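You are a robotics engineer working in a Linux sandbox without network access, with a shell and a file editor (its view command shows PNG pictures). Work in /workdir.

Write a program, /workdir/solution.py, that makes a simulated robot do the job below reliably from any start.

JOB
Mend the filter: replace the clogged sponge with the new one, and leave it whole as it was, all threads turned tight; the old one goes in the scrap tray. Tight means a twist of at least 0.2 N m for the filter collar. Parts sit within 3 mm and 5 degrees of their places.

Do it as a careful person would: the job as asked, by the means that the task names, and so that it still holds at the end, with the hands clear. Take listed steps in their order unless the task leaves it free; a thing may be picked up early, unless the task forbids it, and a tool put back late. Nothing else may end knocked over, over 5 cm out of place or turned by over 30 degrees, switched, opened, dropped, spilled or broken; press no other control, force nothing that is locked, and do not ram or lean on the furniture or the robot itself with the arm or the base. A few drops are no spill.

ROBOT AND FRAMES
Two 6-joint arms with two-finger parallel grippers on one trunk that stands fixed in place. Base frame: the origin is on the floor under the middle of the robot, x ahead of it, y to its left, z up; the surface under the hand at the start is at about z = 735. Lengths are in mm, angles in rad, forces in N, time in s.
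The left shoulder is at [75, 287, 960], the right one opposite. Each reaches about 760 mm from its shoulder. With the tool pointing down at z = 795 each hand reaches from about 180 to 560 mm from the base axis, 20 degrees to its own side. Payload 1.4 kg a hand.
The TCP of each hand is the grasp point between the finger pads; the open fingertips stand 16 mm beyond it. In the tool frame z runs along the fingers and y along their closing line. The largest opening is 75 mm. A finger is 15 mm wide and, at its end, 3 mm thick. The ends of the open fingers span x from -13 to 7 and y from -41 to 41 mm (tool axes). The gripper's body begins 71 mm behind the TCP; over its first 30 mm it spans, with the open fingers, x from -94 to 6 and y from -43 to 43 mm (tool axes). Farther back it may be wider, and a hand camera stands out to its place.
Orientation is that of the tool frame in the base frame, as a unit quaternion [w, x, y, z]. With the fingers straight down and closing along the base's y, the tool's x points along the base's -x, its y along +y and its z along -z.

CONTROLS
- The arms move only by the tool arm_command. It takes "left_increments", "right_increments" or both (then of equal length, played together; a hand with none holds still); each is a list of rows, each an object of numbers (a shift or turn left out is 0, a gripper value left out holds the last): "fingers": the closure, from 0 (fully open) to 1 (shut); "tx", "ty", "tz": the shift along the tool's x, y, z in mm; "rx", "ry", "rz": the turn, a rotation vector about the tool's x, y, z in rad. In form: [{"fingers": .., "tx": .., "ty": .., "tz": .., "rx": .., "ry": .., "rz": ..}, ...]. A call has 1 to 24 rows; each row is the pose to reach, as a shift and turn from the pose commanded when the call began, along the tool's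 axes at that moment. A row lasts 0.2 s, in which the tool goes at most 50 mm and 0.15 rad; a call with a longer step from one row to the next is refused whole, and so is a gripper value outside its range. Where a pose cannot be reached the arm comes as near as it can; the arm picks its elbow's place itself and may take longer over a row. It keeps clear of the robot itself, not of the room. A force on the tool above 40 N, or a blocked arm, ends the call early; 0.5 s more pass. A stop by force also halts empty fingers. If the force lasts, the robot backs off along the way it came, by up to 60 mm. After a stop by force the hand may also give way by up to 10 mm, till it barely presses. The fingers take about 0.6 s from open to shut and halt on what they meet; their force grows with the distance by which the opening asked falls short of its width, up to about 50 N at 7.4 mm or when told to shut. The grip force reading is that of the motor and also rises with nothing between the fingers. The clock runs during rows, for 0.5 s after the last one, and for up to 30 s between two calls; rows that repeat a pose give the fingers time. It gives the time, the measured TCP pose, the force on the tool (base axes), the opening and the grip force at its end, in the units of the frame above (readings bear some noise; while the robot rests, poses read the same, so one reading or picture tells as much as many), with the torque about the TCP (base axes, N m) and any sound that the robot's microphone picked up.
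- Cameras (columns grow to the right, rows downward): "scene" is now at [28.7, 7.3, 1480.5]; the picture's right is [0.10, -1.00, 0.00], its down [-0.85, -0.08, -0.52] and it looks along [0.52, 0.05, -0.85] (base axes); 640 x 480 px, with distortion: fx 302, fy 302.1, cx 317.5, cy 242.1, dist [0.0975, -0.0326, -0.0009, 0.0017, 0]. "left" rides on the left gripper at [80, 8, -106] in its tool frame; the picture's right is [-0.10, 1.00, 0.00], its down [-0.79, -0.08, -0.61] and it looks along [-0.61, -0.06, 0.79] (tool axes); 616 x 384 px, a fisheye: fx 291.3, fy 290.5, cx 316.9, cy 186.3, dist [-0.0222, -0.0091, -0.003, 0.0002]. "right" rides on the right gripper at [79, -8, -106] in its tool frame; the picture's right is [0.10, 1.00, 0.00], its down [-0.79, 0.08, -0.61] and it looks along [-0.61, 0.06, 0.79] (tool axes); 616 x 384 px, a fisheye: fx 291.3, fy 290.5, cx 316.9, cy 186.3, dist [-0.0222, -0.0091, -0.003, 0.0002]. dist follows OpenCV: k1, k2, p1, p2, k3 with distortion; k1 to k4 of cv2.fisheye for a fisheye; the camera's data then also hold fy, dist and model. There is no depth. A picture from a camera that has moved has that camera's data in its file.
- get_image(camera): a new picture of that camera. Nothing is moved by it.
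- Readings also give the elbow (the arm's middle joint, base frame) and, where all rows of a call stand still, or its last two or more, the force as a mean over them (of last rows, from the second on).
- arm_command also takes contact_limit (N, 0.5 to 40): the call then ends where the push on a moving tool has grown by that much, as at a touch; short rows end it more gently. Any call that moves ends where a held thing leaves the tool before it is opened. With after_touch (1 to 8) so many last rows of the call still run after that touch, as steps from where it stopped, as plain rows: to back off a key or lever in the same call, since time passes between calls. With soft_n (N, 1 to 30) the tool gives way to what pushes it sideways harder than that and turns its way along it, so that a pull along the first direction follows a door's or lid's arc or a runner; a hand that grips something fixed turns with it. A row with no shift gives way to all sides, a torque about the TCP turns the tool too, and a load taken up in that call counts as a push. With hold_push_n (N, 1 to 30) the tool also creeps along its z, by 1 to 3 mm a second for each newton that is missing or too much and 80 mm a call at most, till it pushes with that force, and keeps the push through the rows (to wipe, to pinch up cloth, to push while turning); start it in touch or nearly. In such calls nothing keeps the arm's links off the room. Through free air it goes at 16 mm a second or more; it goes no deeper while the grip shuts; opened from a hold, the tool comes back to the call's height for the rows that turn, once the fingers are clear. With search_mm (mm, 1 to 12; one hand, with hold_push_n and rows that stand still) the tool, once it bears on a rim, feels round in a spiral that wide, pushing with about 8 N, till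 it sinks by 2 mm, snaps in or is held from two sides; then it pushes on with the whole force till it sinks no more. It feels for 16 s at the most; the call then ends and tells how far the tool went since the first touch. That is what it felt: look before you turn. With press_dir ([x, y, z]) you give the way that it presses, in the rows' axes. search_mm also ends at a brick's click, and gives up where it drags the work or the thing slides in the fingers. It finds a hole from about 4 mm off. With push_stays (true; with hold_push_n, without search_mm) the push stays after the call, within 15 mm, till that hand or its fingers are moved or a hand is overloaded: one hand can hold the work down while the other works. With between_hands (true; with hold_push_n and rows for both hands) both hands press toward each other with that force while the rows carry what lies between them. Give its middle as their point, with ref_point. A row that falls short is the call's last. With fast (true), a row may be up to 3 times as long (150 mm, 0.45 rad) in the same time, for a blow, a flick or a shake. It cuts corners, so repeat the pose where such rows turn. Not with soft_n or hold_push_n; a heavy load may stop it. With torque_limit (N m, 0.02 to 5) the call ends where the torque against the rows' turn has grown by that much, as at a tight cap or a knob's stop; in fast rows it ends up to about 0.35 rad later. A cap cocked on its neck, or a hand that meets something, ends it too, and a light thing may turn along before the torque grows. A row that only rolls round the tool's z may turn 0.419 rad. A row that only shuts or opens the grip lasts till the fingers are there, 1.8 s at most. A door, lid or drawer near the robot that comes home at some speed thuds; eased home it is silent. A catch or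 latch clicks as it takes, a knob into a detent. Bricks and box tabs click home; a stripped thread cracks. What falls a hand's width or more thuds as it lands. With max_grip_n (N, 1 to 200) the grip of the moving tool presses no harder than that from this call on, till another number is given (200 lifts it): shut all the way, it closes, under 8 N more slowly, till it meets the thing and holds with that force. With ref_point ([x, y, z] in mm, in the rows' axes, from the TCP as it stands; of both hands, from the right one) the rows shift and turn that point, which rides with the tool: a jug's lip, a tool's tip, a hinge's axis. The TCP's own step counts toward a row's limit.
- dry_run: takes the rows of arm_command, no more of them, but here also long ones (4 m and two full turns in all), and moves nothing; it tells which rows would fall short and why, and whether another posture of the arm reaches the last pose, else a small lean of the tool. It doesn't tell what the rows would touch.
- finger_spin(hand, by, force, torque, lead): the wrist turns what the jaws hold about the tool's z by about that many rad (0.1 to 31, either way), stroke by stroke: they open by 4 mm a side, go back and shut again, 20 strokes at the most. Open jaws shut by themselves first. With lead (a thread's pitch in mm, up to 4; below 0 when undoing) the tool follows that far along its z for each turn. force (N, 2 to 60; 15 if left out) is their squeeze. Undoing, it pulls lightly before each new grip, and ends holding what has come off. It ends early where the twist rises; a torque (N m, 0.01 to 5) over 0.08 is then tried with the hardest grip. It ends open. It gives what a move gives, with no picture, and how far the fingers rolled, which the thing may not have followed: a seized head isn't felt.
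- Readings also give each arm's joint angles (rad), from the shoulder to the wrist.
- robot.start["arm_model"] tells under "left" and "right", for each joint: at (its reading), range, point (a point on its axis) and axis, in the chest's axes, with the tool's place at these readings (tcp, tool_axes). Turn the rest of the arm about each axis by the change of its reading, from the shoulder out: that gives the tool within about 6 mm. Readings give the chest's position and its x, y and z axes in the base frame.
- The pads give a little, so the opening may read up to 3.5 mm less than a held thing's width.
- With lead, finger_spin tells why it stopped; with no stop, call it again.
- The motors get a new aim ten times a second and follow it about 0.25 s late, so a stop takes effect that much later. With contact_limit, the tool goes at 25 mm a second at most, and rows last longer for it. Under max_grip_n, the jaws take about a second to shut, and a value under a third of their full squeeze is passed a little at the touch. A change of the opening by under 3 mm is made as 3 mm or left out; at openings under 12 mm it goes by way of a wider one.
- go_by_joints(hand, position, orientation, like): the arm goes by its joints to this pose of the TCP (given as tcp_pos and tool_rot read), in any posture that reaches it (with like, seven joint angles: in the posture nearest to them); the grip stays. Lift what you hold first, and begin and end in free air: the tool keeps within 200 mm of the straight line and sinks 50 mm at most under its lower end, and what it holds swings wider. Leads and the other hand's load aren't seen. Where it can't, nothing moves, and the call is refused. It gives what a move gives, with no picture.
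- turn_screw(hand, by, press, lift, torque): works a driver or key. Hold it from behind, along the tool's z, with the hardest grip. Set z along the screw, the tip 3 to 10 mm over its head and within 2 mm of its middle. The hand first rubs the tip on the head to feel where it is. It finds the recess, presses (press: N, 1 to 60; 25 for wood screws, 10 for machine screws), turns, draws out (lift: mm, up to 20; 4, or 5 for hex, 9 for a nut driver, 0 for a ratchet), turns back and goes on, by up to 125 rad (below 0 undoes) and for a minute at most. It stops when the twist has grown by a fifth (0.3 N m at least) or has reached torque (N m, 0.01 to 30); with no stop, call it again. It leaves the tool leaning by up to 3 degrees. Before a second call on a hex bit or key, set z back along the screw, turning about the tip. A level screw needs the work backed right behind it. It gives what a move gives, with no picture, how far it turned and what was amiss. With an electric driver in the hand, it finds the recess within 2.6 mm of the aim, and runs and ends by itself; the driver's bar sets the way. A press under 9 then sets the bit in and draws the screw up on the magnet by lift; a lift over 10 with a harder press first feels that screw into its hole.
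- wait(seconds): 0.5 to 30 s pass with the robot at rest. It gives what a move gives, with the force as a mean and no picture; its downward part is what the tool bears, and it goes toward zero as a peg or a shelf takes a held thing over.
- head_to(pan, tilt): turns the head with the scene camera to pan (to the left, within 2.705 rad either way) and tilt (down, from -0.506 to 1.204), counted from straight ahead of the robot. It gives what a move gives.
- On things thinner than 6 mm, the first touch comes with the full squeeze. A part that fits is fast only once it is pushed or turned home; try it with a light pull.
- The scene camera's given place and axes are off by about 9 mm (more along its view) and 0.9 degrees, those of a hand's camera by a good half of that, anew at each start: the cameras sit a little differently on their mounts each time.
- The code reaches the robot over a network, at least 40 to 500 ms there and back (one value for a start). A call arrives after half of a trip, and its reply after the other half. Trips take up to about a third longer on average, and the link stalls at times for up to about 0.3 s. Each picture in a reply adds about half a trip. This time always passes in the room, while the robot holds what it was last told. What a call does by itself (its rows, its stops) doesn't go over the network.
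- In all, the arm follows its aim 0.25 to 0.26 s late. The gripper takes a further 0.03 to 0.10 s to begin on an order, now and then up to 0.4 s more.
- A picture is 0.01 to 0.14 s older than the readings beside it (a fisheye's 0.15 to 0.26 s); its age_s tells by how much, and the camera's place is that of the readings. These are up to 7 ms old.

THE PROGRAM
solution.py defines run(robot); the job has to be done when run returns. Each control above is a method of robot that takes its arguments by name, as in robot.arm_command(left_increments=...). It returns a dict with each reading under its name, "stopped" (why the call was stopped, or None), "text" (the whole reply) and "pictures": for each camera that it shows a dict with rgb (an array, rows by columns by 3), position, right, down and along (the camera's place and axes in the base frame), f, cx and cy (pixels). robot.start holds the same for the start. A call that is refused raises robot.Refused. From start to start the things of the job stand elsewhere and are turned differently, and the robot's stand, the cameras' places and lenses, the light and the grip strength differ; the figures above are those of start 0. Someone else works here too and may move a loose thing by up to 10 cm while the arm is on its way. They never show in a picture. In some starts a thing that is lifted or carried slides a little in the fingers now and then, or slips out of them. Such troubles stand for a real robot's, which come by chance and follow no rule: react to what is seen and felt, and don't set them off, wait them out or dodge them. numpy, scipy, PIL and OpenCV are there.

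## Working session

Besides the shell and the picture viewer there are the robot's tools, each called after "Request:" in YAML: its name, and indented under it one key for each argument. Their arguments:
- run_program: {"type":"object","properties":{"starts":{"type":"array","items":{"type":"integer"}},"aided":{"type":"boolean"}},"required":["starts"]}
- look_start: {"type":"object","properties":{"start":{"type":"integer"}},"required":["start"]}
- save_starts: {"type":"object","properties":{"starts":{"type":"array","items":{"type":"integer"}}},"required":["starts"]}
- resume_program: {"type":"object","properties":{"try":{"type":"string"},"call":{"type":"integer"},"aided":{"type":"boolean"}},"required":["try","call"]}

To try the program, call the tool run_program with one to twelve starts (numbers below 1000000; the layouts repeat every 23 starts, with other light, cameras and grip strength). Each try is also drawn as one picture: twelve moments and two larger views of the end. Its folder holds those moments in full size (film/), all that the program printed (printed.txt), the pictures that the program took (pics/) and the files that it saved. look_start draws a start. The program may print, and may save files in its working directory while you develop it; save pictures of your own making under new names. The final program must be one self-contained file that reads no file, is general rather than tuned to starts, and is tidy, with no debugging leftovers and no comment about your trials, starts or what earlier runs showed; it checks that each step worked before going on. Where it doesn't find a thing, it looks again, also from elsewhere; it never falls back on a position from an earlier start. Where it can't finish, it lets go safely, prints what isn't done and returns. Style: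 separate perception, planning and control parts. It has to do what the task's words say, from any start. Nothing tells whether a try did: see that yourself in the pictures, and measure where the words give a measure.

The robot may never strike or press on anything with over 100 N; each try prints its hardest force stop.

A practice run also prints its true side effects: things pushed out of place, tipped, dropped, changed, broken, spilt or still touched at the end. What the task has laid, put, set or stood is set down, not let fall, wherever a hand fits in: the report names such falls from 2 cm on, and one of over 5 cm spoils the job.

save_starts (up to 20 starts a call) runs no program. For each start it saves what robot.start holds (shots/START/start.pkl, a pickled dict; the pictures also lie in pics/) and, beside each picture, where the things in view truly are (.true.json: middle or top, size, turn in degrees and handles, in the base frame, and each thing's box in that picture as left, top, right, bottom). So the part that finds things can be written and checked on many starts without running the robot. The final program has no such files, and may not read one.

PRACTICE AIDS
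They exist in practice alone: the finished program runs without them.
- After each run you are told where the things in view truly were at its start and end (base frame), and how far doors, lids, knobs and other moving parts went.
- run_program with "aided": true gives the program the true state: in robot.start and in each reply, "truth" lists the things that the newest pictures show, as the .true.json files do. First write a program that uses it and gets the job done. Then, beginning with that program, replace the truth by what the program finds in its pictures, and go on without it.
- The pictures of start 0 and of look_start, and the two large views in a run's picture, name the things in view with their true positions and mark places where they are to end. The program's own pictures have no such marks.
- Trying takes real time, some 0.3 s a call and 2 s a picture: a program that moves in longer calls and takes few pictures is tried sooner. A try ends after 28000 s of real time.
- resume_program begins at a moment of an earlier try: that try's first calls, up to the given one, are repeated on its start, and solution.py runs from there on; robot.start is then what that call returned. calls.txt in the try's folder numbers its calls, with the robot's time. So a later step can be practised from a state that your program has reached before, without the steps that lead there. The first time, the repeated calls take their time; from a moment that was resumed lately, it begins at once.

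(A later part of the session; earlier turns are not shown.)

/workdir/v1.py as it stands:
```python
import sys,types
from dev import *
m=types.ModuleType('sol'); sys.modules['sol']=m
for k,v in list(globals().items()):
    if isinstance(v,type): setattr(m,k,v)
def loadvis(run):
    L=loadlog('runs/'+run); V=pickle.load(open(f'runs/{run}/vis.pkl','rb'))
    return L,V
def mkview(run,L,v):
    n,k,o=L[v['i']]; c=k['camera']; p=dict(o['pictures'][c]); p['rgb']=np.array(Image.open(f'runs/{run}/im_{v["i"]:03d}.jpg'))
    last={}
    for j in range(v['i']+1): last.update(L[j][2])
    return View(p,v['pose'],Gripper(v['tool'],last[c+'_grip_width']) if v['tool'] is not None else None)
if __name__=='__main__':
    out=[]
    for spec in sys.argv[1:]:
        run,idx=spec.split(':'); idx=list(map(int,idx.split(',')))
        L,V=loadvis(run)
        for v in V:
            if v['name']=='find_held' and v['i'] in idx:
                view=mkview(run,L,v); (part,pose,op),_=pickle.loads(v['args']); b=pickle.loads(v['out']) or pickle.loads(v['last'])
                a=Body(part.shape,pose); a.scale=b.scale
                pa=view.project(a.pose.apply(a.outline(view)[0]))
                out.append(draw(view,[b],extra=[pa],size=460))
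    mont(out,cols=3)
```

```bash
cd /workdir && cat src/h_job.py
```

```text
# =============================================================================
# Control: the job
# =============================================================================

ATTEMPTS = 5
HOLD_PUSH = 17.0  # N with which the foot is held down
TURN_PUSH = 18.0  # N with which the collar is pressed, so that the foot doesn't turn along
TIGHT = 0.33  # N m, as read with the wrist's own friction
STROKE_OPENING = 60.0
THREAD_TOP = 99.0  # the collar's height where its thread begins
THREAD_TURN = 3 * 2 * np.pi  # rad from the collar's seat to the top of its thread


class Job(Handler):
    """The steps of the job. Each starts from the state that things are in, so it can be tried again."""

    def __init__(self, link):
        super().__init__(link)
        self.home = None  # where the filter is kept while it is worked on
        self.failed_holds = []

    def run(self):
        steps = (("find the filter", self.find_filter),
                 ("take the lift tube off", self.remove_tube),
                 ("unscrew the collar", self.remove_collar),
                 ("put the clogged sponge in the scrap tray", self.scrap_old_sponge),
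                 ("put the new sponge on", self.fit_new_sponge),
                 ("screw the collar on tight", self.fit_collar),
                 ("push the lift tube home", self.fit_tube))
        for number, (_, step) in enumerate(steps):
            trouble = self.attempt(step)
            if trouble:
                print(f"Gave up because {trouble}. Not done: " + "; ".join(name for name, _ in steps[number:]) + ".")
                break
        self.attempt(self.free_hands)
        self.attempt(self.withdraw)

    def attempt(self, step):
        """Try a step till it works. Returns the last trouble if it never does."""
        trouble = None
        for _ in range(ATTEMPTS):
            try:
                if trouble:
                    self.recover()
                return step()
            except Trouble as error:
                trouble = error
        return trouble

    def recover(self):
        """Get the hands out of whatever they were doing, and find what they have dropped."""
        scene = self.scene
        for arm in sorted(self.arms, key=lambda arm: -arm.tool.p[2]):
            if np.abs(arm.q - REST).max() < 0.1:
                continue
            if arm.load and not self.still_holds(arm):
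                part = arm.load
                self.unload(arm)
                part.pose = None
            pinching = not arm.load and 5 < arm.opening < 60
            arm.relax()
            if pinching:
                arm.set_fingers(min(FULL_OPENING, arm.opening + 20))
            clear = scene.filter.pose.p[2] + scene.filter.height + 15 if scene.filter.pose else 0.0
            lowest = arm.load_pose.p[2] if arm.load else arm.tool.p[2] - TIP_REACH
            if lowest < clear:
                raised = arm.solve(arm.tool.shifted(UP * min(clear - lowest, 100.0)))[0]
                arm.move(arm.pose_at(raised + np.maximum(0.55 - raised[2], 0) * np.eye(6)[2]), 10.0)
        for part in scene.parts:
            if part.pose is None and part not in scene.filter.levels and part not in scene.carried:
                self.retrieve(part)

    def retrieve(self, part):
        """Find a part that has been dropped: it may have fallen back on the post."""
        scene = self.scene
        arm = self.nearest_arm(scene.filter.middle, scene.filter)
        height = find_level(self.inspect(arm, scene.filter), scene, part, part.seat - 2, POST_TOP + 2)
        if height is None:
            self.search(part)
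        else:
            scene.filter.add(part, height)

    def free_hands(self):
        for arm in self.arms:
            if arm.load:
                self.park(arm)

    def withdraw(self):
        for arm in self.arms if self.scene.board else ():
            self.rest(arm)

    def ready_filter(self):
        """Bring the filter nearer if it stands too far off to be worked on."""
        foot = self.scene.filter
        if self.planner.overreach(foot.pose.p) <= 0:
            return
        self.free_hands()
        self.inspect(self.planner.removal()[0], foot)
        arm, grip, frame, way = self.planner.removal()
        height, width = foot.handle
        self.make_way(arm)
        self.reach_for(arm, foot, frame, grip, width + 30)
        self.clasp(arm, foot, width)
        down = arm.tool
        for offset, pace in ((UP * 16, 5.0), (UP * 16 + way, 7.0), (way - UP * 2, 3.0)):
            arm.move(down.shifted(offset), pace)
        arm.relax()
        arm.set_fingers(width + 30)
        foot.pose = foot.pose.shifted(level(arm.tool.p - down.p))
        arm.move(arm.tool.shifted(UP * (foot.height - height + TIP_REACH + 22)), 12.0)
        self.resight(arm, foot, 24.0, touched=True)

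    # --- taking the filter apart ---

    def find_filter(self):
        self.fold()
        self.survey()
        if self.scene.filter.pose is None:
            self.search(self.scene.filter)

    def remove_tube(self):
        tube = self.scene.tube
        if tube in self.scene.filter.levels:
            self.pull_tube()
        if self.carrier(tube):
            self.park(self.carrier(tube))

    def pull_tube(self):
        """One hand presses the foot down while the other tugs harder and harder."""
        scene, planner, tube = self.scene, self.planner, self.scene.tube
        nearest = self.nearest_arm(scene.filter.middle, scene.filter)
        self.inspect(nearest, scene.filter)
        self.ready_filter()
        self.inspect(planner.other(nearest), scene.filter)
        holder, hold, frame, grip = planner.tug(self.failed_holds)
        puller = planner.other(holder)
        self.failed_holds.append((holder, hold))
        self.make_way(holder)
        pressing = self.press_foot(holder, hold)
        frame = self.reach_for(puller, tube, frame.laid_on(scene.pose_of(tube)), grip, 45.0)
        self.clasp(puller, tube)
        gripping, start = puller.q, puller.tool.p[2]
        self.link.sounds = ""
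        for peak in (24, 30, 36, 42, 48):
            pulls = np.minimum([14, 25, 36, 48, 48, 48, 36, 25, 14], peak)
            pushes = np.maximum(0.8 * np.r_[pulls[1:], 14], HOLD_PUSH)
            self.link.play({puller: [gripping + puller.straining(UP * pull, gripping) for pull in pulls],
                            holder: [pressing + holder.straining(-UP * push, pressing) for push in pushes]})
            if "pop" in self.link.sounds or puller.tool.p[2] - start > 20:
                break
        else:
            raise Trouble("the lift tube doesn't come off")
        puller.relax()
        self.hold(puller, tube, puller.tool * puller.pose_at(gripping).inverse() * frame)
        holder.play([pressing] * 2)
        holder.move(holder.tool.shifted(UP * 35 + 0.6 * level(holder.tool.p - scene.filter.pose.p)), 12.0)
        self.clear_post(puller)

    def press_foot(self, arm, hold):
        """Press the foot's disc down with the shut fingertips. Returns the joint angles at the touch."""
        foot = self.scene.filter
        away = unit(level(hold.apply((0, 0, TIP_REACH))))

        def over(out, up):
            return hold.shifted(foot.pose.p + away * out + UP * up)

        for widest, up, reach in ((60, 100, 30.0), (20, 50, 20.0)):
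            was = foot.pose
            out = cheapest([(self.planner.rate(arm, over(out, up), 0.0)[0] - out / 40, out) for out in range(0, widest + 1, 10)],
                           "the foot is out of reach")
            self.travel_to(arm, over(out, up), 0.0)
            self.resight(arm, foot, reach)
            if foot.pose.gap(was)[0] > 20:
                raise Trouble("the filter was moved")
        arm.settle(over(2, 20), 1.5)
        self.sight(arm, foot)
        arm.move(over(0, -2), 4.0)
        touch = arm.q
        arm.play([touch + arm.straining(-UP * push, touch) for push in HOLD_PUSH * np.array([0.3, 0.6, 0.9, 1, 1])])
        tip = foot.pose.local(arm.tool.apply((0, 0, TIP_REACH)))
        if abs(tip[2] - FOOT[0][2]) > 6.5 or abs(norm(tip[:2]) - HOLD_RADIUS) > 10:
            raise Trouble("the fingertips missed the foot")
        return touch

    def collar_frame(self, yaw):
        return Pose.upright(self.scene.pose_of(self.scene.collar).p, yaw)

    def sweep(self, arm, grip, start, end, pace, place=None):
        """Joint angles that swing the hand about the collar's axis, which glides to a place meanwhile."""
        here = (arm.tool * grip.inverse()).p
        shares = np.linspace(0, 1, int(abs(end - start) / pace) + 2)
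        way = 0 * here if place is None else place - here
        return arm.trace(Pose.upright(here + share * way, start + share * (end - start)) * grip for share in shares)

    def grip_collar(self, arm, grip, yaw):
        """Grip the collar low on its rim, yet clear of the sponge."""
        collar = self.scene.collar
        lower = np.clip(self.scene.filter.levels[collar] - collar.seat - 2.5, 0, 2.5)
        for _ in range(3):
            arm.settle(self.collar_frame(yaw).raised(-lower) * grip, 1.8, 4.0)
            self.clasp(arm, collar)
            if arm.opening < 46:
                return
            arm.set_fingers(STROKE_OPENING)
            lower -= 1.5

    def stroke(self, arm, grip, start, end, push, limit=np.inf):
        """Turn the gripped collar, pressing so that the foot keeps its hold on the board.

        With a limit (N m), the twist is read on the way, and the stroke ends once it has twice been over it.
        Returns whether that happened.
        """
        here = (arm.tool * grip.inverse()).p
        back = level(self.home - here)
        path = self.sweep(arm, grip, start, end, 0.11, here + back * min(1.0, 8 / (norm(back) + 1e-9)))
        rows, over = (len(path) if np.isinf(limit) else 8), 0
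        for first in range(0, len(path) - 2, rows):
            arm.bear(path[first:first + rows + 1], -UP * push)
            over += arm.torque[2] > limit
            if over == 2:
                break
        arm.relax()
        return over == 2

    def swing_back(self, arm, grip, start, end):
        """Let the collar go and swing round it for the next stroke. Returns the collar's height."""
        scene = self.scene
        arm.set_fingers(STROKE_OPENING)
        self.unload(arm)
        here = (arm.tool * grip.inverse()).p
        scene.filter.pose = Pose(level(here) + UP * scene.filter.pose.p[2])
        arm.move(arm.tool.shifted(UP * 14))
        arm.follow(self.sweep(arm, grip, start, end, 0.125)[1:])
        return self.measure(arm, scene.collar)

    def come_to_collar(self, clockwise):
        """Bring a hand over the collar. Returns the arm, its grip and the yaws at which strokes start and end."""
        scene = self.scene
        self.ready_filter()
        arm = self.planner.strokes(self.arms)[0]
        self.inspect(arm, scene.filter)
        _, grip, low, high = self.planner.strokes([arm])
        start, end = (high, low) if clockwise else (low, high)
        self.travel_to(arm, (self.collar_frame(start) * grip).shifted(UP * 45), STROKE_OPENING)
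        self.resight(arm, scene.filter, 24.0)
        arm.move((self.collar_frame(start) * grip).shifted(UP * 14), 12.0)
        self.measure(arm, scene.collar)
        self.home = scene.filter.pose.p
        return arm, grip, start, end

    def remove_collar(self):
        collar = self.scene.collar
        if collar in self.scene.filter.levels:
            self.unscrew_collar()
        if self.carrier(collar):
            self.park(self.carrier(collar))

    def unscrew_collar(self):
        scene, collar = self.scene, self.scene.collar
        arm, grip, start, end = self.come_to_collar(clockwise=False)
        height, turned = scene.filter.levels[collar], 0.0
        for _ in range(14):
            self.grip_collar(arm, grip, start)
            self.stroke(arm, grip, start, end, TURN_PUSH if height < collar.seat + 1.2 else 6.0)
            turned += end - start
            if turned > 1.07 * THREAD_TURN and height > collar.seat + 6 and not self.lifts_foot(arm, collar, grip):
                self.hold(arm, collar, arm.tool * grip.inverse())
                return self.clear_post(arm)
            height = self.swing_back(arm, grip, end, start)
        raise Trouble("the collar doesn't come loose")

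    def lifts_foot(self, arm, part, grip):
        """Lift a gripped part a little, and see whether the foot comes along. If so, set it down again."""
        foot, down = self.scene.filter, arm.tool
        foot.pose = Pose(level((down * grip.inverse()).p) + UP * foot.pose.p[2])
        arm.move(down.shifted(UP * 13), 4.0)
        rest, held = foot.without(part), Body(part.shape, arm.tool * grip.inverse())
        body = find_body(arm.view(), rest.shape, [rest.pose, rest.pose.raised(10)], plane_grid(6, 6, 3.0), [held], 5.0)
        if body and body.pose.p[2] - foot.pose.p[2] < 0.5 * (arm.tool.p[2] - down.p[2]):
            return False
        arm.move(down, 3.0)
        return True

    def scrap_old_sponge(self):
        scene, sponge = self.scene, self.scene.old_sponge
        if not scene.in_tray(sponge):
            if not self.carrier(sponge):
                self.ready_filter()
                self.inspect_tray(self.nearest_arm(scene.tray.pose.p, scene.tray) if scene.tray else None)
            arm, frame = self.fetch(sponge, SPONGE_TILTS)
            self.set_down(arm, frame, 45.0)
            self.resight(arm, sponge, 24.0, touched=True)
        arm = self.nearest_arm(sponge.middle, scene.tray)
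        if not self.sight_tray(self.inspect(arm, sponge), 30.0):
            self.inspect_tray(arm)
        if not scene.in_tray(sponge):
            raise Trouble("the clogged sponge isn't in the scrap tray")

    # --- putting it together ---

    def thread_on(self, arm, frame, rim, goal):
        """Lower the carried part over the post, past the height of a rim that it may catch on, towards a goal."""
        foot = self.scene.filter

        def at(height, aside=0.0):
            return frame.laid_on(foot.pose.raised(height)).shifted(aside) * arm.grip

        self.make_way(arm)
        for _ in range(3):
            was = foot.pose
            self.travel_to(arm, at(POST_TOP + 30))
            self.check_load(arm, self.resight(arm, foot, 24.0))
            if foot.pose.gap(was)[0] < 15:
                break
        for _ in range(3):
            arm.settle(at(POST_TOP + 5), 0.8)
            self.check_load(arm, self.resight(arm, foot, 6.0, touched=True), 0.0)
            if norm(level(arm.load_pose.p - foot.pose.p)) < 1.0:
                break
        for radius in (0.0, 2.5, 4.0):
            if radius:
                turns = np.linspace(0, 1, 19)
                arm.follow(arm.trace(at(rim - 7, radius * np.sin(np.pi * share) ** 0.5 * heading(14 * share)) for share in turns))
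            else:
                arm.move(at(max(rim - 10, goal)), 2.5)
            self.check_load(arm, None, 0.0)
            if self.load_height(arm) < rim - 3.5:
                break
        else:
            if arm.load is not self.scene.tube:
                raise Trouble(f"the {arm.load.name} catches on the post")
        if goal < rim - 10:
            arm.move(at(goal), 4.0)
            self.check_load(arm, None, 0.0)

    def load_height(self, arm):
        return float(self.scene.filter.pose.local(arm.load_pose.p)[2])

    def measure(self, arm, part):
        """Look at the filter and note a part's height on it."""
        scene = self.scene
        view = self.resight(arm, scene.filter, 15.0, touched=True)
        height = find_level(view, scene, part, part.seat - 3, POST_TOP + 4)
        if height is None:
            raise Trouble(f"the {part.name} doesn't show on the post")
        scene.filter.add(part, height)
        return height

    def fit_new_sponge(self):
        scene, sponge = self.scene, self.scene.new_sponge
        if scene.filter.levels.get(sponge, np.inf) > sponge.seat + 5:
            self.ready_filter()
            arm, frame = self.fetch(sponge, SPONGE_TILTS)
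            self.thread_on(arm, frame, NECK_TOP, sponge.seat - 5)
            height = self.load_height(arm)
            arm.relax()
            self.let_go(arm)
            scene.filter.add(sponge, max(height, sponge.seat))
            arm.move(arm.tool.shifted(UP * 75), 12.0)
            if self.measure(arm, sponge) > sponge.seat + 5:
                raise Trouble("the new sponge doesn't go down the post")
        scene.filter.add(sponge, sponge.seat)

    def fit_collar(self):
        scene, collar = self.scene, self.scene.collar
        if collar in scene.filter.levels:
            arm, grip, start, end = self.come_to_collar(clockwise=True)
        else:
            self.ready_filter()
            arm, frame = self.fetch(collar, COLLAR_TILTS)
            end, start = cheapest(self.planner.sweeps(arm, arm.grip), "no hand can turn the collar")
            self.thread_on(arm, frame, NECK_TOP, THREAD_TOP - 4)
            self.home, grip = scene.filter.pose.p, arm.grip
            scene.filter.add(collar, THREAD_TOP)
            self.stroke(arm, grip, start, end, 5.0, 9.0)
            self.swing_back(arm, grip, end, start)
            grip = grip_at(collar.grip_height, np.arcsin(grip.axis[0]))
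        self.screw_down(arm, grip, start, end)
        arm.move(arm.tool.shifted(UP * 30), 12.0)

    def screw_down(self, arm, grip, start, end):
        """Turn the collar down till it is on its seat and resists with more than the twist that is asked."""
        collar, seated = self.scene.collar, 0
        for _ in range(12):
            self.grip_collar(arm, grip, start)
            resists = self.stroke(arm, grip, start, end, TURN_PUSH + 3 * seated, TIGHT)
            height = self.swing_back(arm, grip, end, start)
            if resists and height < collar.seat + 3.5:
                return self.scene.filter.add(collar, collar.seat)
            seated = min(seated + (height < collar.seat + 1.5), 3)
        raise Trouble("the collar doesn't come tight")

    def fit_tube(self):
        scene, tube = self.scene, self.scene.tube
        self.ready_filter()
        arm, frame = self.fetch(tube, TUBE_TILTS)
        self.thread_on(arm, frame, POST_TOP, POST_TOP - 10)
        home = arm.trace([arm.tool.shifted(UP * (tube.seat + 3 - self.load_height(arm)))])
        self.link.sounds = ""
        for push in (8, 14, 20, 26, 32):
            arm.bear(home * 3, -UP * push)
            if "click" in self.link.sounds:
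                break
        arm.relax()
        self.check_load(arm, None, 0.0)
        fast = self.lifts_foot(arm, tube, arm.grip)
        if not fast:
            raise Trouble("the lift tube doesn't hold")
        arm.relax()
        self.let_go(arm, 50.0)
        scene.filter.add(tube, tube.seat)
        arm.move(arm.tool.shifted(UP * 55), 12.0)
        if self.measure(arm, tube) > tube.seat + 4:
            raise Trouble("the lift tube isn't home")


def run(robot):
    Job(Link(robot)).run()
```

```bash
cd /workdir && cat harness.py build.py ed.py x1.py sh.sh; cat mock.py
```

```text
# ---- dev harness ----
import pickle,sys,time,traceback,os,types,base64,zlib,copy
np.set_printoptions(precision=1,suppress=True,linewidth=220)
_m=types.ModuleType('sol'); sys.modules['sol']=_m
for _k,_v in list(globals().items()):
    if isinstance(_v,type) and _v.__module__==Pose.__module__ and _v is not Pose: _v.__module__='sol'; setattr(_m,_k,_v)
Pose.__module__='sol'; _m.Pose=Pose
DBG=open(os.environ.get('DBGFILE','dbg.txt'),'w'); LOG=[]; DEPTH=[0]; JOB=[None]; SAVE=[True]; VIS=[]; RESUME=[None]; SNAPS={}; LAST={}
def now(): return JOB[0].link.readings['time'] if JOB[0] else 0
def say(*a): print(f'[{len(LOG)-1} {now():.0f}s]'+' '*DEPTH[0],*a,file=DBG,flush=True)
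_call=Link.call
def call(self,control,**k):
    o=_call(self,control,**k)
    for c,p in o.get('pictures',{}).items():
        if SAVE[0] and control=='get_image':
            cv2.imwrite(f'im_{len(LOG):03d}.jpg',np.asarray(p['rgb'])[...,::-1],[cv2.IMWRITE_JPEG_QUALITY,95,cv2.IMWRITE_JPEG_SAMPLING_FACTOR,cv2.IMWRITE_JPEG_SAMPLING_FACTOR_444])
            LAST['pic']=len(LOG)
    LOG.append((control,k,{**o,'pictures':{c:{a:b for a,b in p.items() if a!='rgb'} for c,p in o.get('pictures',{}).items()}}))
    extra=[l for l in o['text'].split('\n') if l and not l.startswith(('left_','right_','time','chest','head pan','taken','left joints','right joints','stops so'))]
    if extra: say('TEXT',extra)
    return o
Link.call=call
def tr(names=('filter foot','lift tube','filter collar','clogged sponge','new sponge')):
    return ' '.join(f"{t['name'].split()[t['name'][0] in 'fls']}{[int(x) for x in t['centre']]}y{t['yaw']:.0f}t{t['tilt']}".replace(' ','') for t in JOB[0].link.readings.get('truth',[]) if t['name'] in names)
TN={'filter':'filter foot','lift tube':'lift tube','collar':'filter collar','clogged sponge':'clogged sponge','new sponge':'new sponge'}
def fmt(x):
    if isinstance(x,Pose): return f'{x.p}/{np.degrees(x.axis[:2])}'
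    if isinstance(x,(Arm,Part,Filter)): return x.name
    if isinstance(x,Body): return f'Body({fmt(x.pose)} m{x.match:.2f} q{x.quality:.2f})'
    if isinstance(x,float): return f'{x:.2f}'
    if isinstance(x,(tuple,)): return '('+', '.join(map(fmt,x))+')'
    if isinstance(x,(View,Box,Scene,list)) or callable(x): return type(x).__name__
    return str(x)
def state(a):
    r=a.link.readings
    return f"{a.name[0]} {a.tool.p} F{np.array(r[a.name+'_wrist_force'])} T{(100*a.torque).round().astype(int)} w{a.opening} g{r[a.name+'_grasp_force']}"
def traced(cls,name,before=True,after=None):
    if not hasattr(cls,name): return
    f=getattr(cls,name)
    def g(self,*a,**k):
        head=name+'('+', '.join(map(fmt,a))+')'
        if before: say(head); DEPTH[0]+=1
        try: out=f(self,*a,**k)
        except Trouble as e:
            if not getattr(e,'said',0): say('TROUBLE in',name,':',e); e.said=1
            raise
        finally:
            if before: DEPTH[0]-=1
        if after: say('=',name if before else head,after(self,out,*a,**k))
        return out
    g.__name__=name
    setattr(cls,name,g)
def recorded(name,after=None):
    f=globals()[name]
    def g(view,*a,**k):
        if SAVE[0]: args=pickle.dumps((a,k))
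        LAST['fit']=None; out=f(view,*a,**k)
        if SAVE[0]: VIS.append(dict(i=LAST['pic'],name=name,pose=view.pose,tool=view.gripper and view.gripper.pose,args=args,out=pickle.dumps(out),last=pickle.dumps(LAST['fit']),truth=JOB[0].link.readings.get('truth')))
        if after: after(out,view,*a,**k)
        return out
    globals()[name]=g
_fit=Body.fit
def fit(self,*a,**k):
    _fit(self,*a,**k); LAST['fit']=self; return self
Body.fit=fit
recorded('find_body',lambda b,*a,**k:LAST.update(body=b or LAST['fit']))
def _lv(h,view,scene,part,*a):
    b=LAST['fit']; say('level',part.name,fmt(h),b and f'm{b.match:.2f} q{b.quality:.2f} {scene.filter.pose.local(b.pose.p)}',tr((TN[part.name],'filter foot')))
recorded('find_level',_lv)
recorded('find_tray',lambda o,*a:say('tray',fmt(o[0]),'%.2f'%o[1],tr(('scrap tray',))))
def _hd(b,view,part,pose,opening):
    f=JOB[0].scene.filter.pose; T={t['name']:np.array(t['centre']) for t in JOB[0].link.readings.get('truth',[]) if 'centre' in t}
    rel=f'rel{pose.apply(UP*part.height/2)-f.p} true{T[TN[part.name]]-T["filter foot"]+(0,0,61)}' if TN[part.name] in T and 'filter foot' in T else ''
    say('held',part.name,'w',opening,b and f'q{b.quality:.2f} {fmt(pose.inverse()*b.pose)}',rel,tr((TN[part.name],)))
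recorded('find_held',_hd)
def after_sight(self,out,arm,thing,*a,**k):
    return f"{'ok' if out else 'MISSED'} {fmt(LAST['body'])} -> {thing.pose.p} sh{arm.shift[:2]} {tr((TN[thing.name],))}"
for n in 'find_filter remove_tube remove_collar scrap_old_sponge fit_new_sponge fit_collar fit_tube check_work withdraw recover retrieve search inspect inspect_tray rearrange take park pull_tube screw_down free_hands'.split(): traced(Job,n)
traced(Job,'sight',False,after_sight)
traced(Job,'spot',False,lambda s,o,v,t:f'{o} {fmt(LAST.get("body"))} -> {fmt(t.pose)}')
for n in 'press_foot set_down thread_on lifts_foot'.split(): traced(Job,n,True,lambda s,o,a,*r,**k:f'{fmt(o) if isinstance(o,(float,bool)) else ""} {state(a)} {tr()}')
traced(Job,'load_height',False,lambda s,o,a:'%.1f '%o+state(a)+' '+tr(('filter foot',TN[a.load.name])))
traced(Job,'clasp',False,lambda s,o,a,*r,**k:state(a))
traced(Arm,'bear',False,lambda s,o,*r,**k:state(s)+' '+tr(('filter foot','filter collar','lift tube')))
traced(Arm,'settle',False,lambda s,o,p,*r,**k:'err %s %.3f'%(s.tool.p-p.p,s.tool.gap(p)[1]))
for n in ('tug','strokes','transfer','rearrangement','removal'): traced(Planner,n,False,lambda s,o,*r,**k:fmt(o))
_play=Link.play
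def play(self,plans,*a,**k):
    _play(self,plans,*a,**k)
    if len(plans)>1: say('two',*[state(arm) for arm in plans],tr(('filter foot','lift tube')))
Link.play=play
_attempt=Job.attempt
def attempt(self,step):
    if RESUME[0]:
        if step.__name__!=RESUME[0]: return None
        RESUME[0]=None
    if SAVE[0]:
        link=self.link; keep=link.robot,link.readings,[a.finger_shots for a in self.arms]
        link.robot=None; link.readings={k:v for k,v in link.readings.items() if k!='pictures'}
        for a in self.arms: a.finger_shots=[None]*3
        SNAPS[step.__name__]=(len(LOG)-1,pickle.dumps(self)); link.robot,link.readings=keep[:2]
        for a,f in zip(self.arms,keep[2]): a.finger_shots=f
    return _attempt(self,step)
Job.attempt=attempt
SNAP=None
def run(robot):
    LOG.append(('start',{},robot.start))
    try:
        if SNAP:
            RESUME[0],n,blob=SNAP; JOB[0]=pickle.loads(zlib.decompress(base64.b64decode(blob))); JOB[0].link.robot=robot; LOG.extend([LOG[0]]*n)
        else: JOB[0]=Job(Link(robot))
        JOB[0].run()
        if 'truth' in robot.start: JOB[0].link.picture('scene'); say('END',tr())
    except BaseException:
        say(traceback.format_exc()); raise
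    finally:
        if SAVE[0]: pickle.dump(LOG,open('log.pkl','wb')); pickle.dump(VIS,open('vis.pkl','wb')); pickle.dump(SNAPS,open('snaps.pkl','wb'))
"""build.py final | dev [extra.py ...] [@run:step]"""
import glob,sys,pickle,zlib,base64
src=''.join(open(f).read() for f in sorted(glob.glob('/workdir/src/[a-y]_*.py')))
mode=sys.argv[1] if len(sys.argv)>1 else 'dev'
if mode!='final':
    src+='\n\n'+open('/workdir/harness.py').read()
    for extra in sys.argv[2:]:
        if extra[0]=='@':
            run,step=extra[1:].split(':'); n,blob=pickle.load(open(f'/workdir/runs/{run}/snaps.pkl','rb'))[step]
            src+=f'\nSNAP=({step!r},{n},{base64.b64encode(zlib.compress(blob))!r})\n'; print('resume',run,'call',n)
        else: src+='\n'+open(extra).read()
open('/workdir/solution.py','w').write(src)
print(mode,len(src.split('\n')),'lines')
def sub(f,a,b,n=1):
    p='/workdir/src/'+f if '/' not in f else f
    s=open(p).read(); assert s.count(a)>=1,(f,a[:60]); assert n==0 or s.count(a)==n,(f,a[:60],s.count(a))
    open(p,'w').write(s.replace(a,b))
def cut(f,a,z,b):
    p='/workdir/src/'+f if '/' not in f else f
    s=open(p).read(); i=s.index(a); j=s.index(z,i+1) if z else len(s)
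    open(p,'w').write(s[:i]+b+s[j:])
ATTEMPTS=3
#!/bin/bash
# usage: sh.sh run from to [pattern]
awk -F'[][ ]' -v a=$2 -v b=$3 '($2>=a && $2<=b) || !/^\[/' runs/$1/dbg.txt | grep -E "${4:-.}" | sed -E 's/ off\[[^]]*\]//; s/ +/ /g; s/\[ /[/g; s/, False, View|, True, View//; s/ tray\[.*//' | cut -c1-${W:-210}
"""Offline logic test: ideal arms, perception replaced by truth."""
import glob,os,sys,pickle,json,time
s=int(sys.argv[1]); opts=sys.argv[2:]
os.environ['DBGFILE']=f'/workdir/tmp/mock{s}.txt'
for f in sorted(glob.glob('/workdir/src/[a-y]_*.py')): exec(compile(open(f).read(),f,'exec'))
st=pickle.load(open(f'/workdir/shots/{s}/start.pkl','rb')); T={}
for c in ['scene','left','right']:
    for t in json.load(open(f'/workdir/shots/{s}/pics/000_{c}.true.json'))['things']: T[t['name']]=t
t=T['airlift scrap']; Rb=turn(UP*np.radians(t['yaw']+90)); W=Scene()
W.place_board(Pose(np.r_[t['top'][:2],744]-Rb@(-50,180,0),Rb)); W.place_tray(W.board*Pose((-50,180,0)))
W.filter.pose=Pose(np.r_[T['filter foot']['centre'][:2],744])
W.new_sponge.pose=Pose(np.r_[T['new sponge']['centre'][:2] if 'new sponge' in T else (169,-448),744])
rng=np.random.default_rng(s+len(opts))
def twin(shape):
    if shape[0][3]=='dark': return W.filter
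    return next(p for p in W.parts if p.shape[0][3]==shape[0][3])
def truepose(b): return b.pose if b is W.filter else W.pose_of(b)
class View:
    def __init__(self,p,pose=None,gripper=None): self.pose=pose or Pose(p['position']); self.gripper=gripper
def find_board(v): return W.board
def find_tray(v,sc,pts): return W.tray.pose.raised(-11),1.0
def calibrate_mount(n,s): return n,1.0
def seen(shape):
    b=Body(shape,truepose(twin(shape))); b.quality=b.match=0.8; b.seen_height=10; return b
def find_body(v,shape,poses,shifts,others,*a,**k):
    b=seen(shape); return b if norm(b.middle-poses[0].apply(UP*b.height/2))<np.abs(shifts).max()*1.3+8 else None
def find_anywhere(v,sc,thing): return None if twin(thing.shape) in W.filter.levels else seen(thing.shape)
def find_level(v,sc,part,lo,hi):
    h=W.filter.levels.get(twin(part.shape)); return h if h is not None and lo-2<h<hi+2 else None
def find_held(v,part,pose,w): return seen(part.shape)
Handler.still_holds=lambda s,a,v=None: R.held[a.name] is not None
def _mfit(self,*a,**k):
    b=seen(self.shape); self.pose,self.quality=b.pose,0.8; return self
Body.fit=_mfit
DEAD_BAND=DEAD_BAND*0.05
PLAN=[0]; _st=Arm.straining
PUSH={}
def straining(self,f,q):
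    if not PLAN[0]: PUSH[self.name]=f[2]
    return _st(self,f,q)*(1 if PLAN[0] else 0)
Arm.straining=straining
_tug=Planner.tug
def tug(self,*a):
    PLAN[0]=1
    try: return _tug(self,*a)
    finally: PLAN[0]=0
Planner.tug=tug
class Robot:
    class Refused(Exception): pass
    def __init__(self):
        self.start=st; chest=Pose(st["chest position"], np.array(st["chest axes"]).T); self.t=0; self.tz=0; self.worst=(99,None); self.drops=[o[5:] for o in opts if o.startswith('drop:')]
        self.K={h:Kinematics(st['arm_model'][h],chest) for h in ('left','right')}; self.q={h:K.home.copy() for h,K in self.K.items()}
        self.w={h:75.0 for h in self.K}; self.held={h:None for h in self.K}; self.minq3=9; self.cmd={h:K.forward(self.q[h]) for h,K in self.K.items()}
    def reply(self,text='',stopped=None):
        o={'time':self.t,'text':text,'stopped':stopped,'pictures':{}}
        for h,K in self.K.items():
            t=K.forward(self.q[h]); x,y,z,w=Rotation.from_matrix(t.R).as_quat(); q=np.zeros(7); q[K.used]=self.q[h]
            o.update({h+'_tcp_pos':t.p,h+'_tool_rot':[w,x,y,z],h+'_joint angles':q,h+'_grip_width':self.w[h],h+'_wrist_force':[0,0,0],h+'_ft_torque':[0,0,self.tz],h+'_grasp_force':0})
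        return o
    def get_image(self,camera): self.t+=0.3; return {**self.reply(),'pictures':{camera:st['pictures'][camera]}}
    def wait(self,seconds): self.t+=seconds; return self.reply()
    def head_to(self,**k): return self.reply()
    def arm_command(self,**k):
        text=''; stopped=None; self.tz=0; both='left_increments' in k and 'right_increments' in k
        for h,K in self.K.items():
            rows=k.get(h+'_increments')
            if not rows: continue
            assert len(rows)<=24
            o=self.cmd[h]; last=o; lastp=K.forward(self.q[h]); o2='left' if h=='right' else 'right'
            for i,r in enumerate(rows):
                p=o*Pose([r['tx'],r['ty'],r['tz']],turn([r['rx'],r['ry'],r['rz']])); d,a=last.gap(p); assert d<=50 and a<=0.15,(d,a)
                last=self.cmd[h]=p
                held=self.held[h]
                if held and held[0] not in W.filter.levels and held[0] is not W.filter:
                    pp=p*held[1]; part=held[0]; on=norm(level(pp.p-W.filter.pose.p))<5
                    floor=744+((99 if part is W.collar else 120 if part is W.tube else 40) if on else 4 if W.tray.distance(pp.p[None]*(1,1,0)+UP*750)[0]<0 else 0)
                    if pp.axis[2]>0.9 and pp.p[2]<floor:
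                        p=p.shifted(UP*(floor-pp.p[2]))
                        if on and part is W.collar: W.filter.add(part,floor-744)
                q,miss=K.inverse(p,self.q[h]); q=np.clip(q,*K.limits.T); miss=K.forward(q).gap(p)[0]
                self.q[h]=q; self.minq3=min(self.minq3,q[2])
                if held and not both and (held[0] is W.filter or W.filter.levels.get(held[0],200)<{W.tube:109,W.collar:98}.get(held[0],0)):
                    fp=(p*held[1]).p-UP*W.filter.levels.get(held[0],0); W.filter.pose=Pose(level(fp)+UP*(fp[2] if fp[2]>750 else 744))
                if held and held[0] is not W.filter:
                    part=held[0]
                    if part is W.collar and part in W.filter.levels:
                        lv=W.filter.levels[part]; dy=rotvec(p.R@lastp.R.T)[2]
                        if lv>=99 and (p*held[1]).p[2]>744+103: W.filter.remove(part)
                        else: W.filter.add(part,float(np.clip(lv+dy*3/6.283,90,99)))
                        if lv<=90 and dy<-0.01: self.tz=0.4
                    elif part in W.filter.levels and part is not W.tube and (p*held[1]).p[2]>744+45: W.filter.remove(part)
                    if part not in W.filter.levels: part.pose=p*held[1]
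                    if part not in W.filter.levels and self.drops and self.drops[0] in part.name and norm(level(part.pose.p-W.filter.pose.p))>100 and part.pose.p[2]>790:
                        self.drops.pop(0); part.pose=part.resting_poses(part.pose.p)[rng.integers(1,9)]; self.held[h]=None; self.w[h]=0.; stopped='the held thing left the tool'; break
                lastp=p
                sp=K.spheres(q,self.w[h]); near=[b for b in [W.filter]+list(W.parts) if truepose(b) is not None and b.shape and Body(b.shape,truepose(b)).distance(p.p[None])[0]<14]
                for name,g in [(getattr(b,'name',type(b).__name__+str(b.half) if isinstance(b,Box) else ''),(b.distance(sp[:,:3])-sp[:,3]).min()) for b in W.solids(*near,*([held[0]] if held else []))]+[('arm',sphere_gaps(sp,self.K[o2].spheres(self.q[o2],self.w[o2])).min())]:
                    if g<self.worst[0] and self.t>1: self.worst=(round(g),name,h,len(LOG))
                if miss>2: text+=f'approached as far as the arm can: row {i+1} (miss {miss:.0f} q {q})'; break
            self.t+=0.2*len(rows)/(2 if both else 1)+0.7
            f=rows[-1].get('fingers'); t=K.forward(self.q[h])
            if f is not None and not stopped:
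                w=75*(1-f)
                if (w<1 or (k.get('max_grip_n',200)<20)) and not self.held[h]:
                    for b in W.parts[::-1]:
                        pp=W.pose_of(b); l=pp.local(t.p)
                        if norm(l[:2])<9 and 0<l[2]<b.height+9 and self.w[h]>b.grip_width: w=b.grip_width; self.held[h]=(b,t.inverse()*pp); break
                    l=W.filter.pose.local(t.p)
                    if not self.held[h] and norm(l[:2])<9 and 100<l[2]<120: self.held[h]=(W.filter,t.inverse()*W.filter.pose); W.filter.grip_width=21.
                    if self.held[h]: w=self.held[h][0].grip_width
                elif self.held[h] and w<=self.w[h]: w=self.w[h]
                elif self.held[h] and w>self.w[h]:
                    b=self.held[h][0]; self.held[h]=None
                    if b not in W.filter.levels and b is not W.filter:
                        if norm(level(b.pose.p-W.filter.pose.p))<5: W.filter.add(b,b.seat)
                        elif b.pose.axis[2]>0.5: b.pose=Pose(level(b.pose.p)+UP*744)
                        elif b.pose.axis[2]<-0.5: b.pose=Pose(level(b.middle)+UP*744)
                self.w[h]=w
            if self.held[h] and self.held[h][0] is W.tube and (both if W.tube in W.filter.levels else PUSH.get(h,0)<-19):
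                self.q[h]=K.inverse(t.shifted(UP*(45 if both else 852-W.tube.pose.p[2])),self.q[h])[0]; text+='heard: pop' if both else 'heard: click'
                if both: W.filter.remove(W.tube); W.tube.pose=K.forward(self.q[h])*self.held[h][1]
                else: W.filter.add(W.tube,108.); self.cmd[h]=self.cmd[h]
        PUSH.clear()
        if stopped: self.cmd={h:K.forward(self.q[h]) for h,K in self.K.items()}
        return self.reply(text,stopped)
exec(open('/workdir/harness.py').read()); SAVE[0]=False
os.chdir('/workdir/tmp'); t0=time.time(); R=Robot(); run(R)
txt=open(os.environ['DBGFILE']).read()
print(s,'sim %.0fs cpu %.0fs'%(R.t,time.time()-t0),'calls',len(LOG),'troubles',txt.count('recover()'),'worst',R.worst,'q3 %.2f'%R.minq3,{p.name:h for p,h in W.filter.levels.items()},'tray',W.tray.pose.local(W.old_sponge.pose.p)[:2] if W.old_sponge.pose else None)
```

```bash
cd /workdir && ls runs | tr '\n' ' '; echo; for d in runs/021*; do echo "== $d"; grep -E "TROUBLE|END" $d/dbg.txt | cut -c1-230; done; cat t_level.py | head -50
```

```text
002_start1 004_start0 005_start0 005_start19 006_start0 006_start11 007_start0 007_start12 007_start19 008_start0 008_start12 008_start19 009_start0 010_start0 011_start0 012_start0 013_start0 014_start0 015_start0 016_start0 016_start1 016_start10 016_start11 016_start2 016_start3 016_start4 016_start5 016_start6 016_start7 016_start8 016_start9 017_start13 017_start14 017_start15 017_start17 017_start18 017_start20 017_start21 017_start22 018_start0 018_start2 018_start3 018_start4 019_start0 019_start1 019_start11 019_start18 019_start2 019_start6 020_start0 021_start46 021_start47 021_start48 021_start51 021_start52 021_start53 021_start57 021_start60 021_start64 021_start66 022_start5 023_start5 
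== runs/021_start46
[145 306s]   TROUBLE in take : the clogged sponge slipped out of the fingers
[385 762s] END foot[421,59,805]y171t0 new[422,58,809]y-21t0 collar[421,59,842]y-166t0 tube[421,59,895]y-56t0 clogged[562,228,773]y-40t0
== runs/021_start47
[40 83s]   TROUBLE in pull_tube : the filter isn't where it was
[45 90s]  TROUBLE in recover : a pose was out of reach
[48 93s]  TROUBLE in recover : a pose was out of reach
[52 105s] END foot[462,39,805]y-74t0 new[406,-122,769]y163t0 collar[462,39,842]y-74t0 tube[462,39,895]y-74t0 clogged[462,39,809]y-74t0
== runs/021_start48
[15 36s]    TROUBLE in settle : a pose was out of reach
[191 415s]   TROUBLE in thread_on : the new sponge slipped out of the fingers
[362 771s] END foot[330,-92,805]y173t0 new[330,-93,809]y27t0 collar[330,-92,842]y94t0 tube[330,-92,895]y-120t0 clogged[486,140,773]y-85t0
== runs/021_start51
[165 361s]   TROUBLE in take : a pose was out of reach
[173 379s]    TROUBLE in take : a pose was out of reach
[180 394s]    TROUBLE in take : a pose was out of reach
[182 398s] END foot[243,-200,805]y-135t0 new[169,-448,769]y60t0 collar[344,-289,752]y-117t0 tube[303,-57,786]y-93t0 clogged[457,-172,773]y151t0
== runs/021_start52
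[38 81s]    TROUBLE in set_down : stopped in row 5 (left hand): the force on the tool passed its limit at 42 N (the readings are from after the stop); the commanded pose is now the measured one
[41 86s]    TROUBLE in set_down : stopped in row 6 (left hand): the force on the tool passed its limit at 44 N (the readings are from after the stop); the commanded pose is now the measured one
[44 92s]    TROUBLE in set_down : stopped in row 6 (left hand): the force on the tool passed its limit at 43 N (the readings are from after the stop); the commanded pose is now the measured one
[45 94s]    TROUBLE in set_down : stopped in row 5 (left hand): the force on the tool passed its limit at 43 N (the readings are from after the stop); the commanded pose is now the measured one
[48 99s]    TROUBLE in set_down : stopped in row 7 (left hand): the force on the tool passed its limit at 44 N (the readings are from after the stop); the commanded pose is now the measured one
[51 105s]    TROUBLE in set_down : stopped in row 7 (left hand): the force on the tool passed its limit at 45 N (the readings are from after the stop); the commanded pose is now the measured one
[53 109s] END foot[244,405,924]y-37t5 new[481,189,769]y70t0 collar[240,404,960]y-37t5 tube[236,402,1013]y-36t6 clogged[244,406,928]y-38t5
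== runs/021_start53
[340 873s] END foot[383,23,805]y179t0 new[383,23,809]y54t0 collar[383,23,842]y0t0 tube[383,23,895]y-54t0 clogged[484,211,773]y-2t0
== runs/021_start57
[247 507s]   TROUBLE in thread_on : the collar catches on the post
[327 675s]   TROUBLE in screw_down : a pose was out of reach
[417 842s]  TROUBLE in fit_tube : a pose was out of reach
[464 913s]  TROUBLE in fit_tube : the lift tube doesn't hold
[466 916s]  TROUBLE in recover : a pose was out of reach
[471 934s]    TROUBLE in set_down : a pose was out of reach
[476 943s]    TROUBLE in set_down : a pose was out of reach
[487 970s]   TROUBLE in park : the lift tube isn't where it was
[489 976s] END foot[291,478,40]y-102t103 new[295,477,40]y-39t103 collar[326,470,32]y-80t103 tube[376,457,20]y-31t103 clogged[679,81,773]y24t0
== runs/021_start60
[334 721s]  TROUBLE in fit_tube : the lift tube doesn't hold
[361 767s]  TROUBLE in fit_tube : the lift tube doesn't hold
[388 811s]  TROUBLE in fit_tube : the lift tube doesn't hold
[398 828s] END foot[445,-93,805]y170t0 new[444,-93,809]y153t0 collar[445,-93,842]y-128t0 tube[423,-246,786]y-101t0 clogged[424,72,773]y-86t0
== runs/021_start64
[191 433s]   TROUBLE in clasp : stopped in row 1 (left hand): the force on the tool passed its limit at 40 N (the readings are from after the stop); the commanded pose is now the measured one
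[370 810s] END foot[478,74,805]y-138t0 new[478,73,809]y54t0 collar[478,74,842]y147t0 tube[478,74,895]y-71t0 clogged[566,226,773]y-48t0
== runs/021_start66
[207 407s]   TROUBLE in clasp : stopped in row 1 (right hand): the force on the tool passed its limit at 40 N (the readings are from after the stop); the commanded pose is now the measured one
[242 475s]   TROUBLE in thread_on : the collar catches on the post
[259 507s]   TROUBLE in thread_on : the collar catches on the post
[269 527s] END foot[403,8,805]y-51t0 new[403,8,809]y-68t0 collar[301,-102,752]y15t0 tube[347,169,786]y-10t0 clogged[511,225,773]y-23t0
from v1 import *
TN={'collar':'filter collar'}; MID={'collar':8,'lift tube':42.5}
def lv(view,scene,part,low,high,detail):
    rest = scene.filter.without(part)
    occ=[Body(part.shape,rest.pose.raised(scene.filter.levels.get(part,part.seat)))]
    b=find_body(view,rest.shape,[rest.pose],plane_grid(15,15,3.0),occ,12.0)
    if b is None: return (np.nan,)*4
    rest.pose=Pose(b.pose.apply(UP * b.seen_height) - UP * b.seen_height) if detail<2 else b.pose
    body = Body(part.shape, rest.pose).seek(view, np.arange(low, high + 0.1)[:, None] * rest.pose.axis)
    if detail==1: body.shape=part.detail
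    body.fit(view, 2.0, 0.01, [Body(FOOT+POST, rest.pose)])
    place = rest.pose.local(body.pose.p)
    return place[2],b.pose.p[2]-744,norm(place[:2]),b.quality
P={p.name:p for p in Scene().parts}; rows={}
for f in sorted(glob.glob('runs/021*/vis.pkl'))[int(sys.argv[1])::2]:
    run=f.split('/')[1]; L,V=loadvis(run)
    for v in V:
        if v['name']!='find_level': continue
        (scene,part,low,high),k=pickle.loads(v['args']); part.detail=P[part.name].detail
        T={t['name']:t for t in v['truth']}
        if TN.get(part.name,part.name) not in T: continue
        true=T[TN.get(part.name,part.name)]['centre'][2]-744-MID.get(part.name,25)
        view=mkview(run,L,v)
        rows.setdefault(part.name,[]).append([true,*np.concatenate([np.array(lv(view,scene,part,low,high,d))-(true,0,0,0) for d in (0,1,2)])])
for n,A in rows.items():
    A=np.array(A); print(n,len(A)); print(' mean',A.mean(0)); print(' sd  ',A.std(0)); print(' min ',A.min(0)); print(' max ',A.max(0))
```

```bash
cd /workdir && cat an11.py; ./py an11.py 2>&1 | tail -50 | cut -c1-200
```

```text
from dev import *
import re
for d in sorted(glob.glob(sys.argv[1])):
    L=loadlog(d); txt=open(d+'/dbg.txt').read()
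    for m in re.finditer(r'\[(\d+) \d+s\] += press_foot +([lr]) ',txt):
        i=int(m.group(1)); h={'l':'left','r':'right'}[m.group(2)]
        foot=np.array(truth(L[i][2])['filter foot']['centre'])
        P=[toolpose(L[j][2],h) for j in range(i-3,i+14) if 'time' in L[j][2] and (j<=i or ('left_increments' in L[j][1] and 'right_increments' in L[j][1]))]
        tips=np.array([p.apply((0,0,16)) for p in P]); out=unit(level(tips[0]-foot)); lean=level(-P[0].axis)
        print(d[5:],h[0],'lean %.2f skew %.2f'%(np.arcsin(norm(lean)),angle_between(lean,out)),' | '.join('%.1f %.1f %.1f a%.0f'%(np.dot(t-tips[0],out),np.dot(t-tips[0],np.cross(UP,out)),(t-tips[0])[2],np.degrees(np.arccos(-p.axis[2])-np.arccos(-P[0].axis[2]))) for t,p in zip(tips[1:],P[1:])))
Traceback (most recent call last):
  File "/workdir/an11.py", line 3, in <module>
    for d in sorted(glob.glob(sys.argv[1])):
                              ~~~~~~~~^^^
IndexError: list index out of range
```

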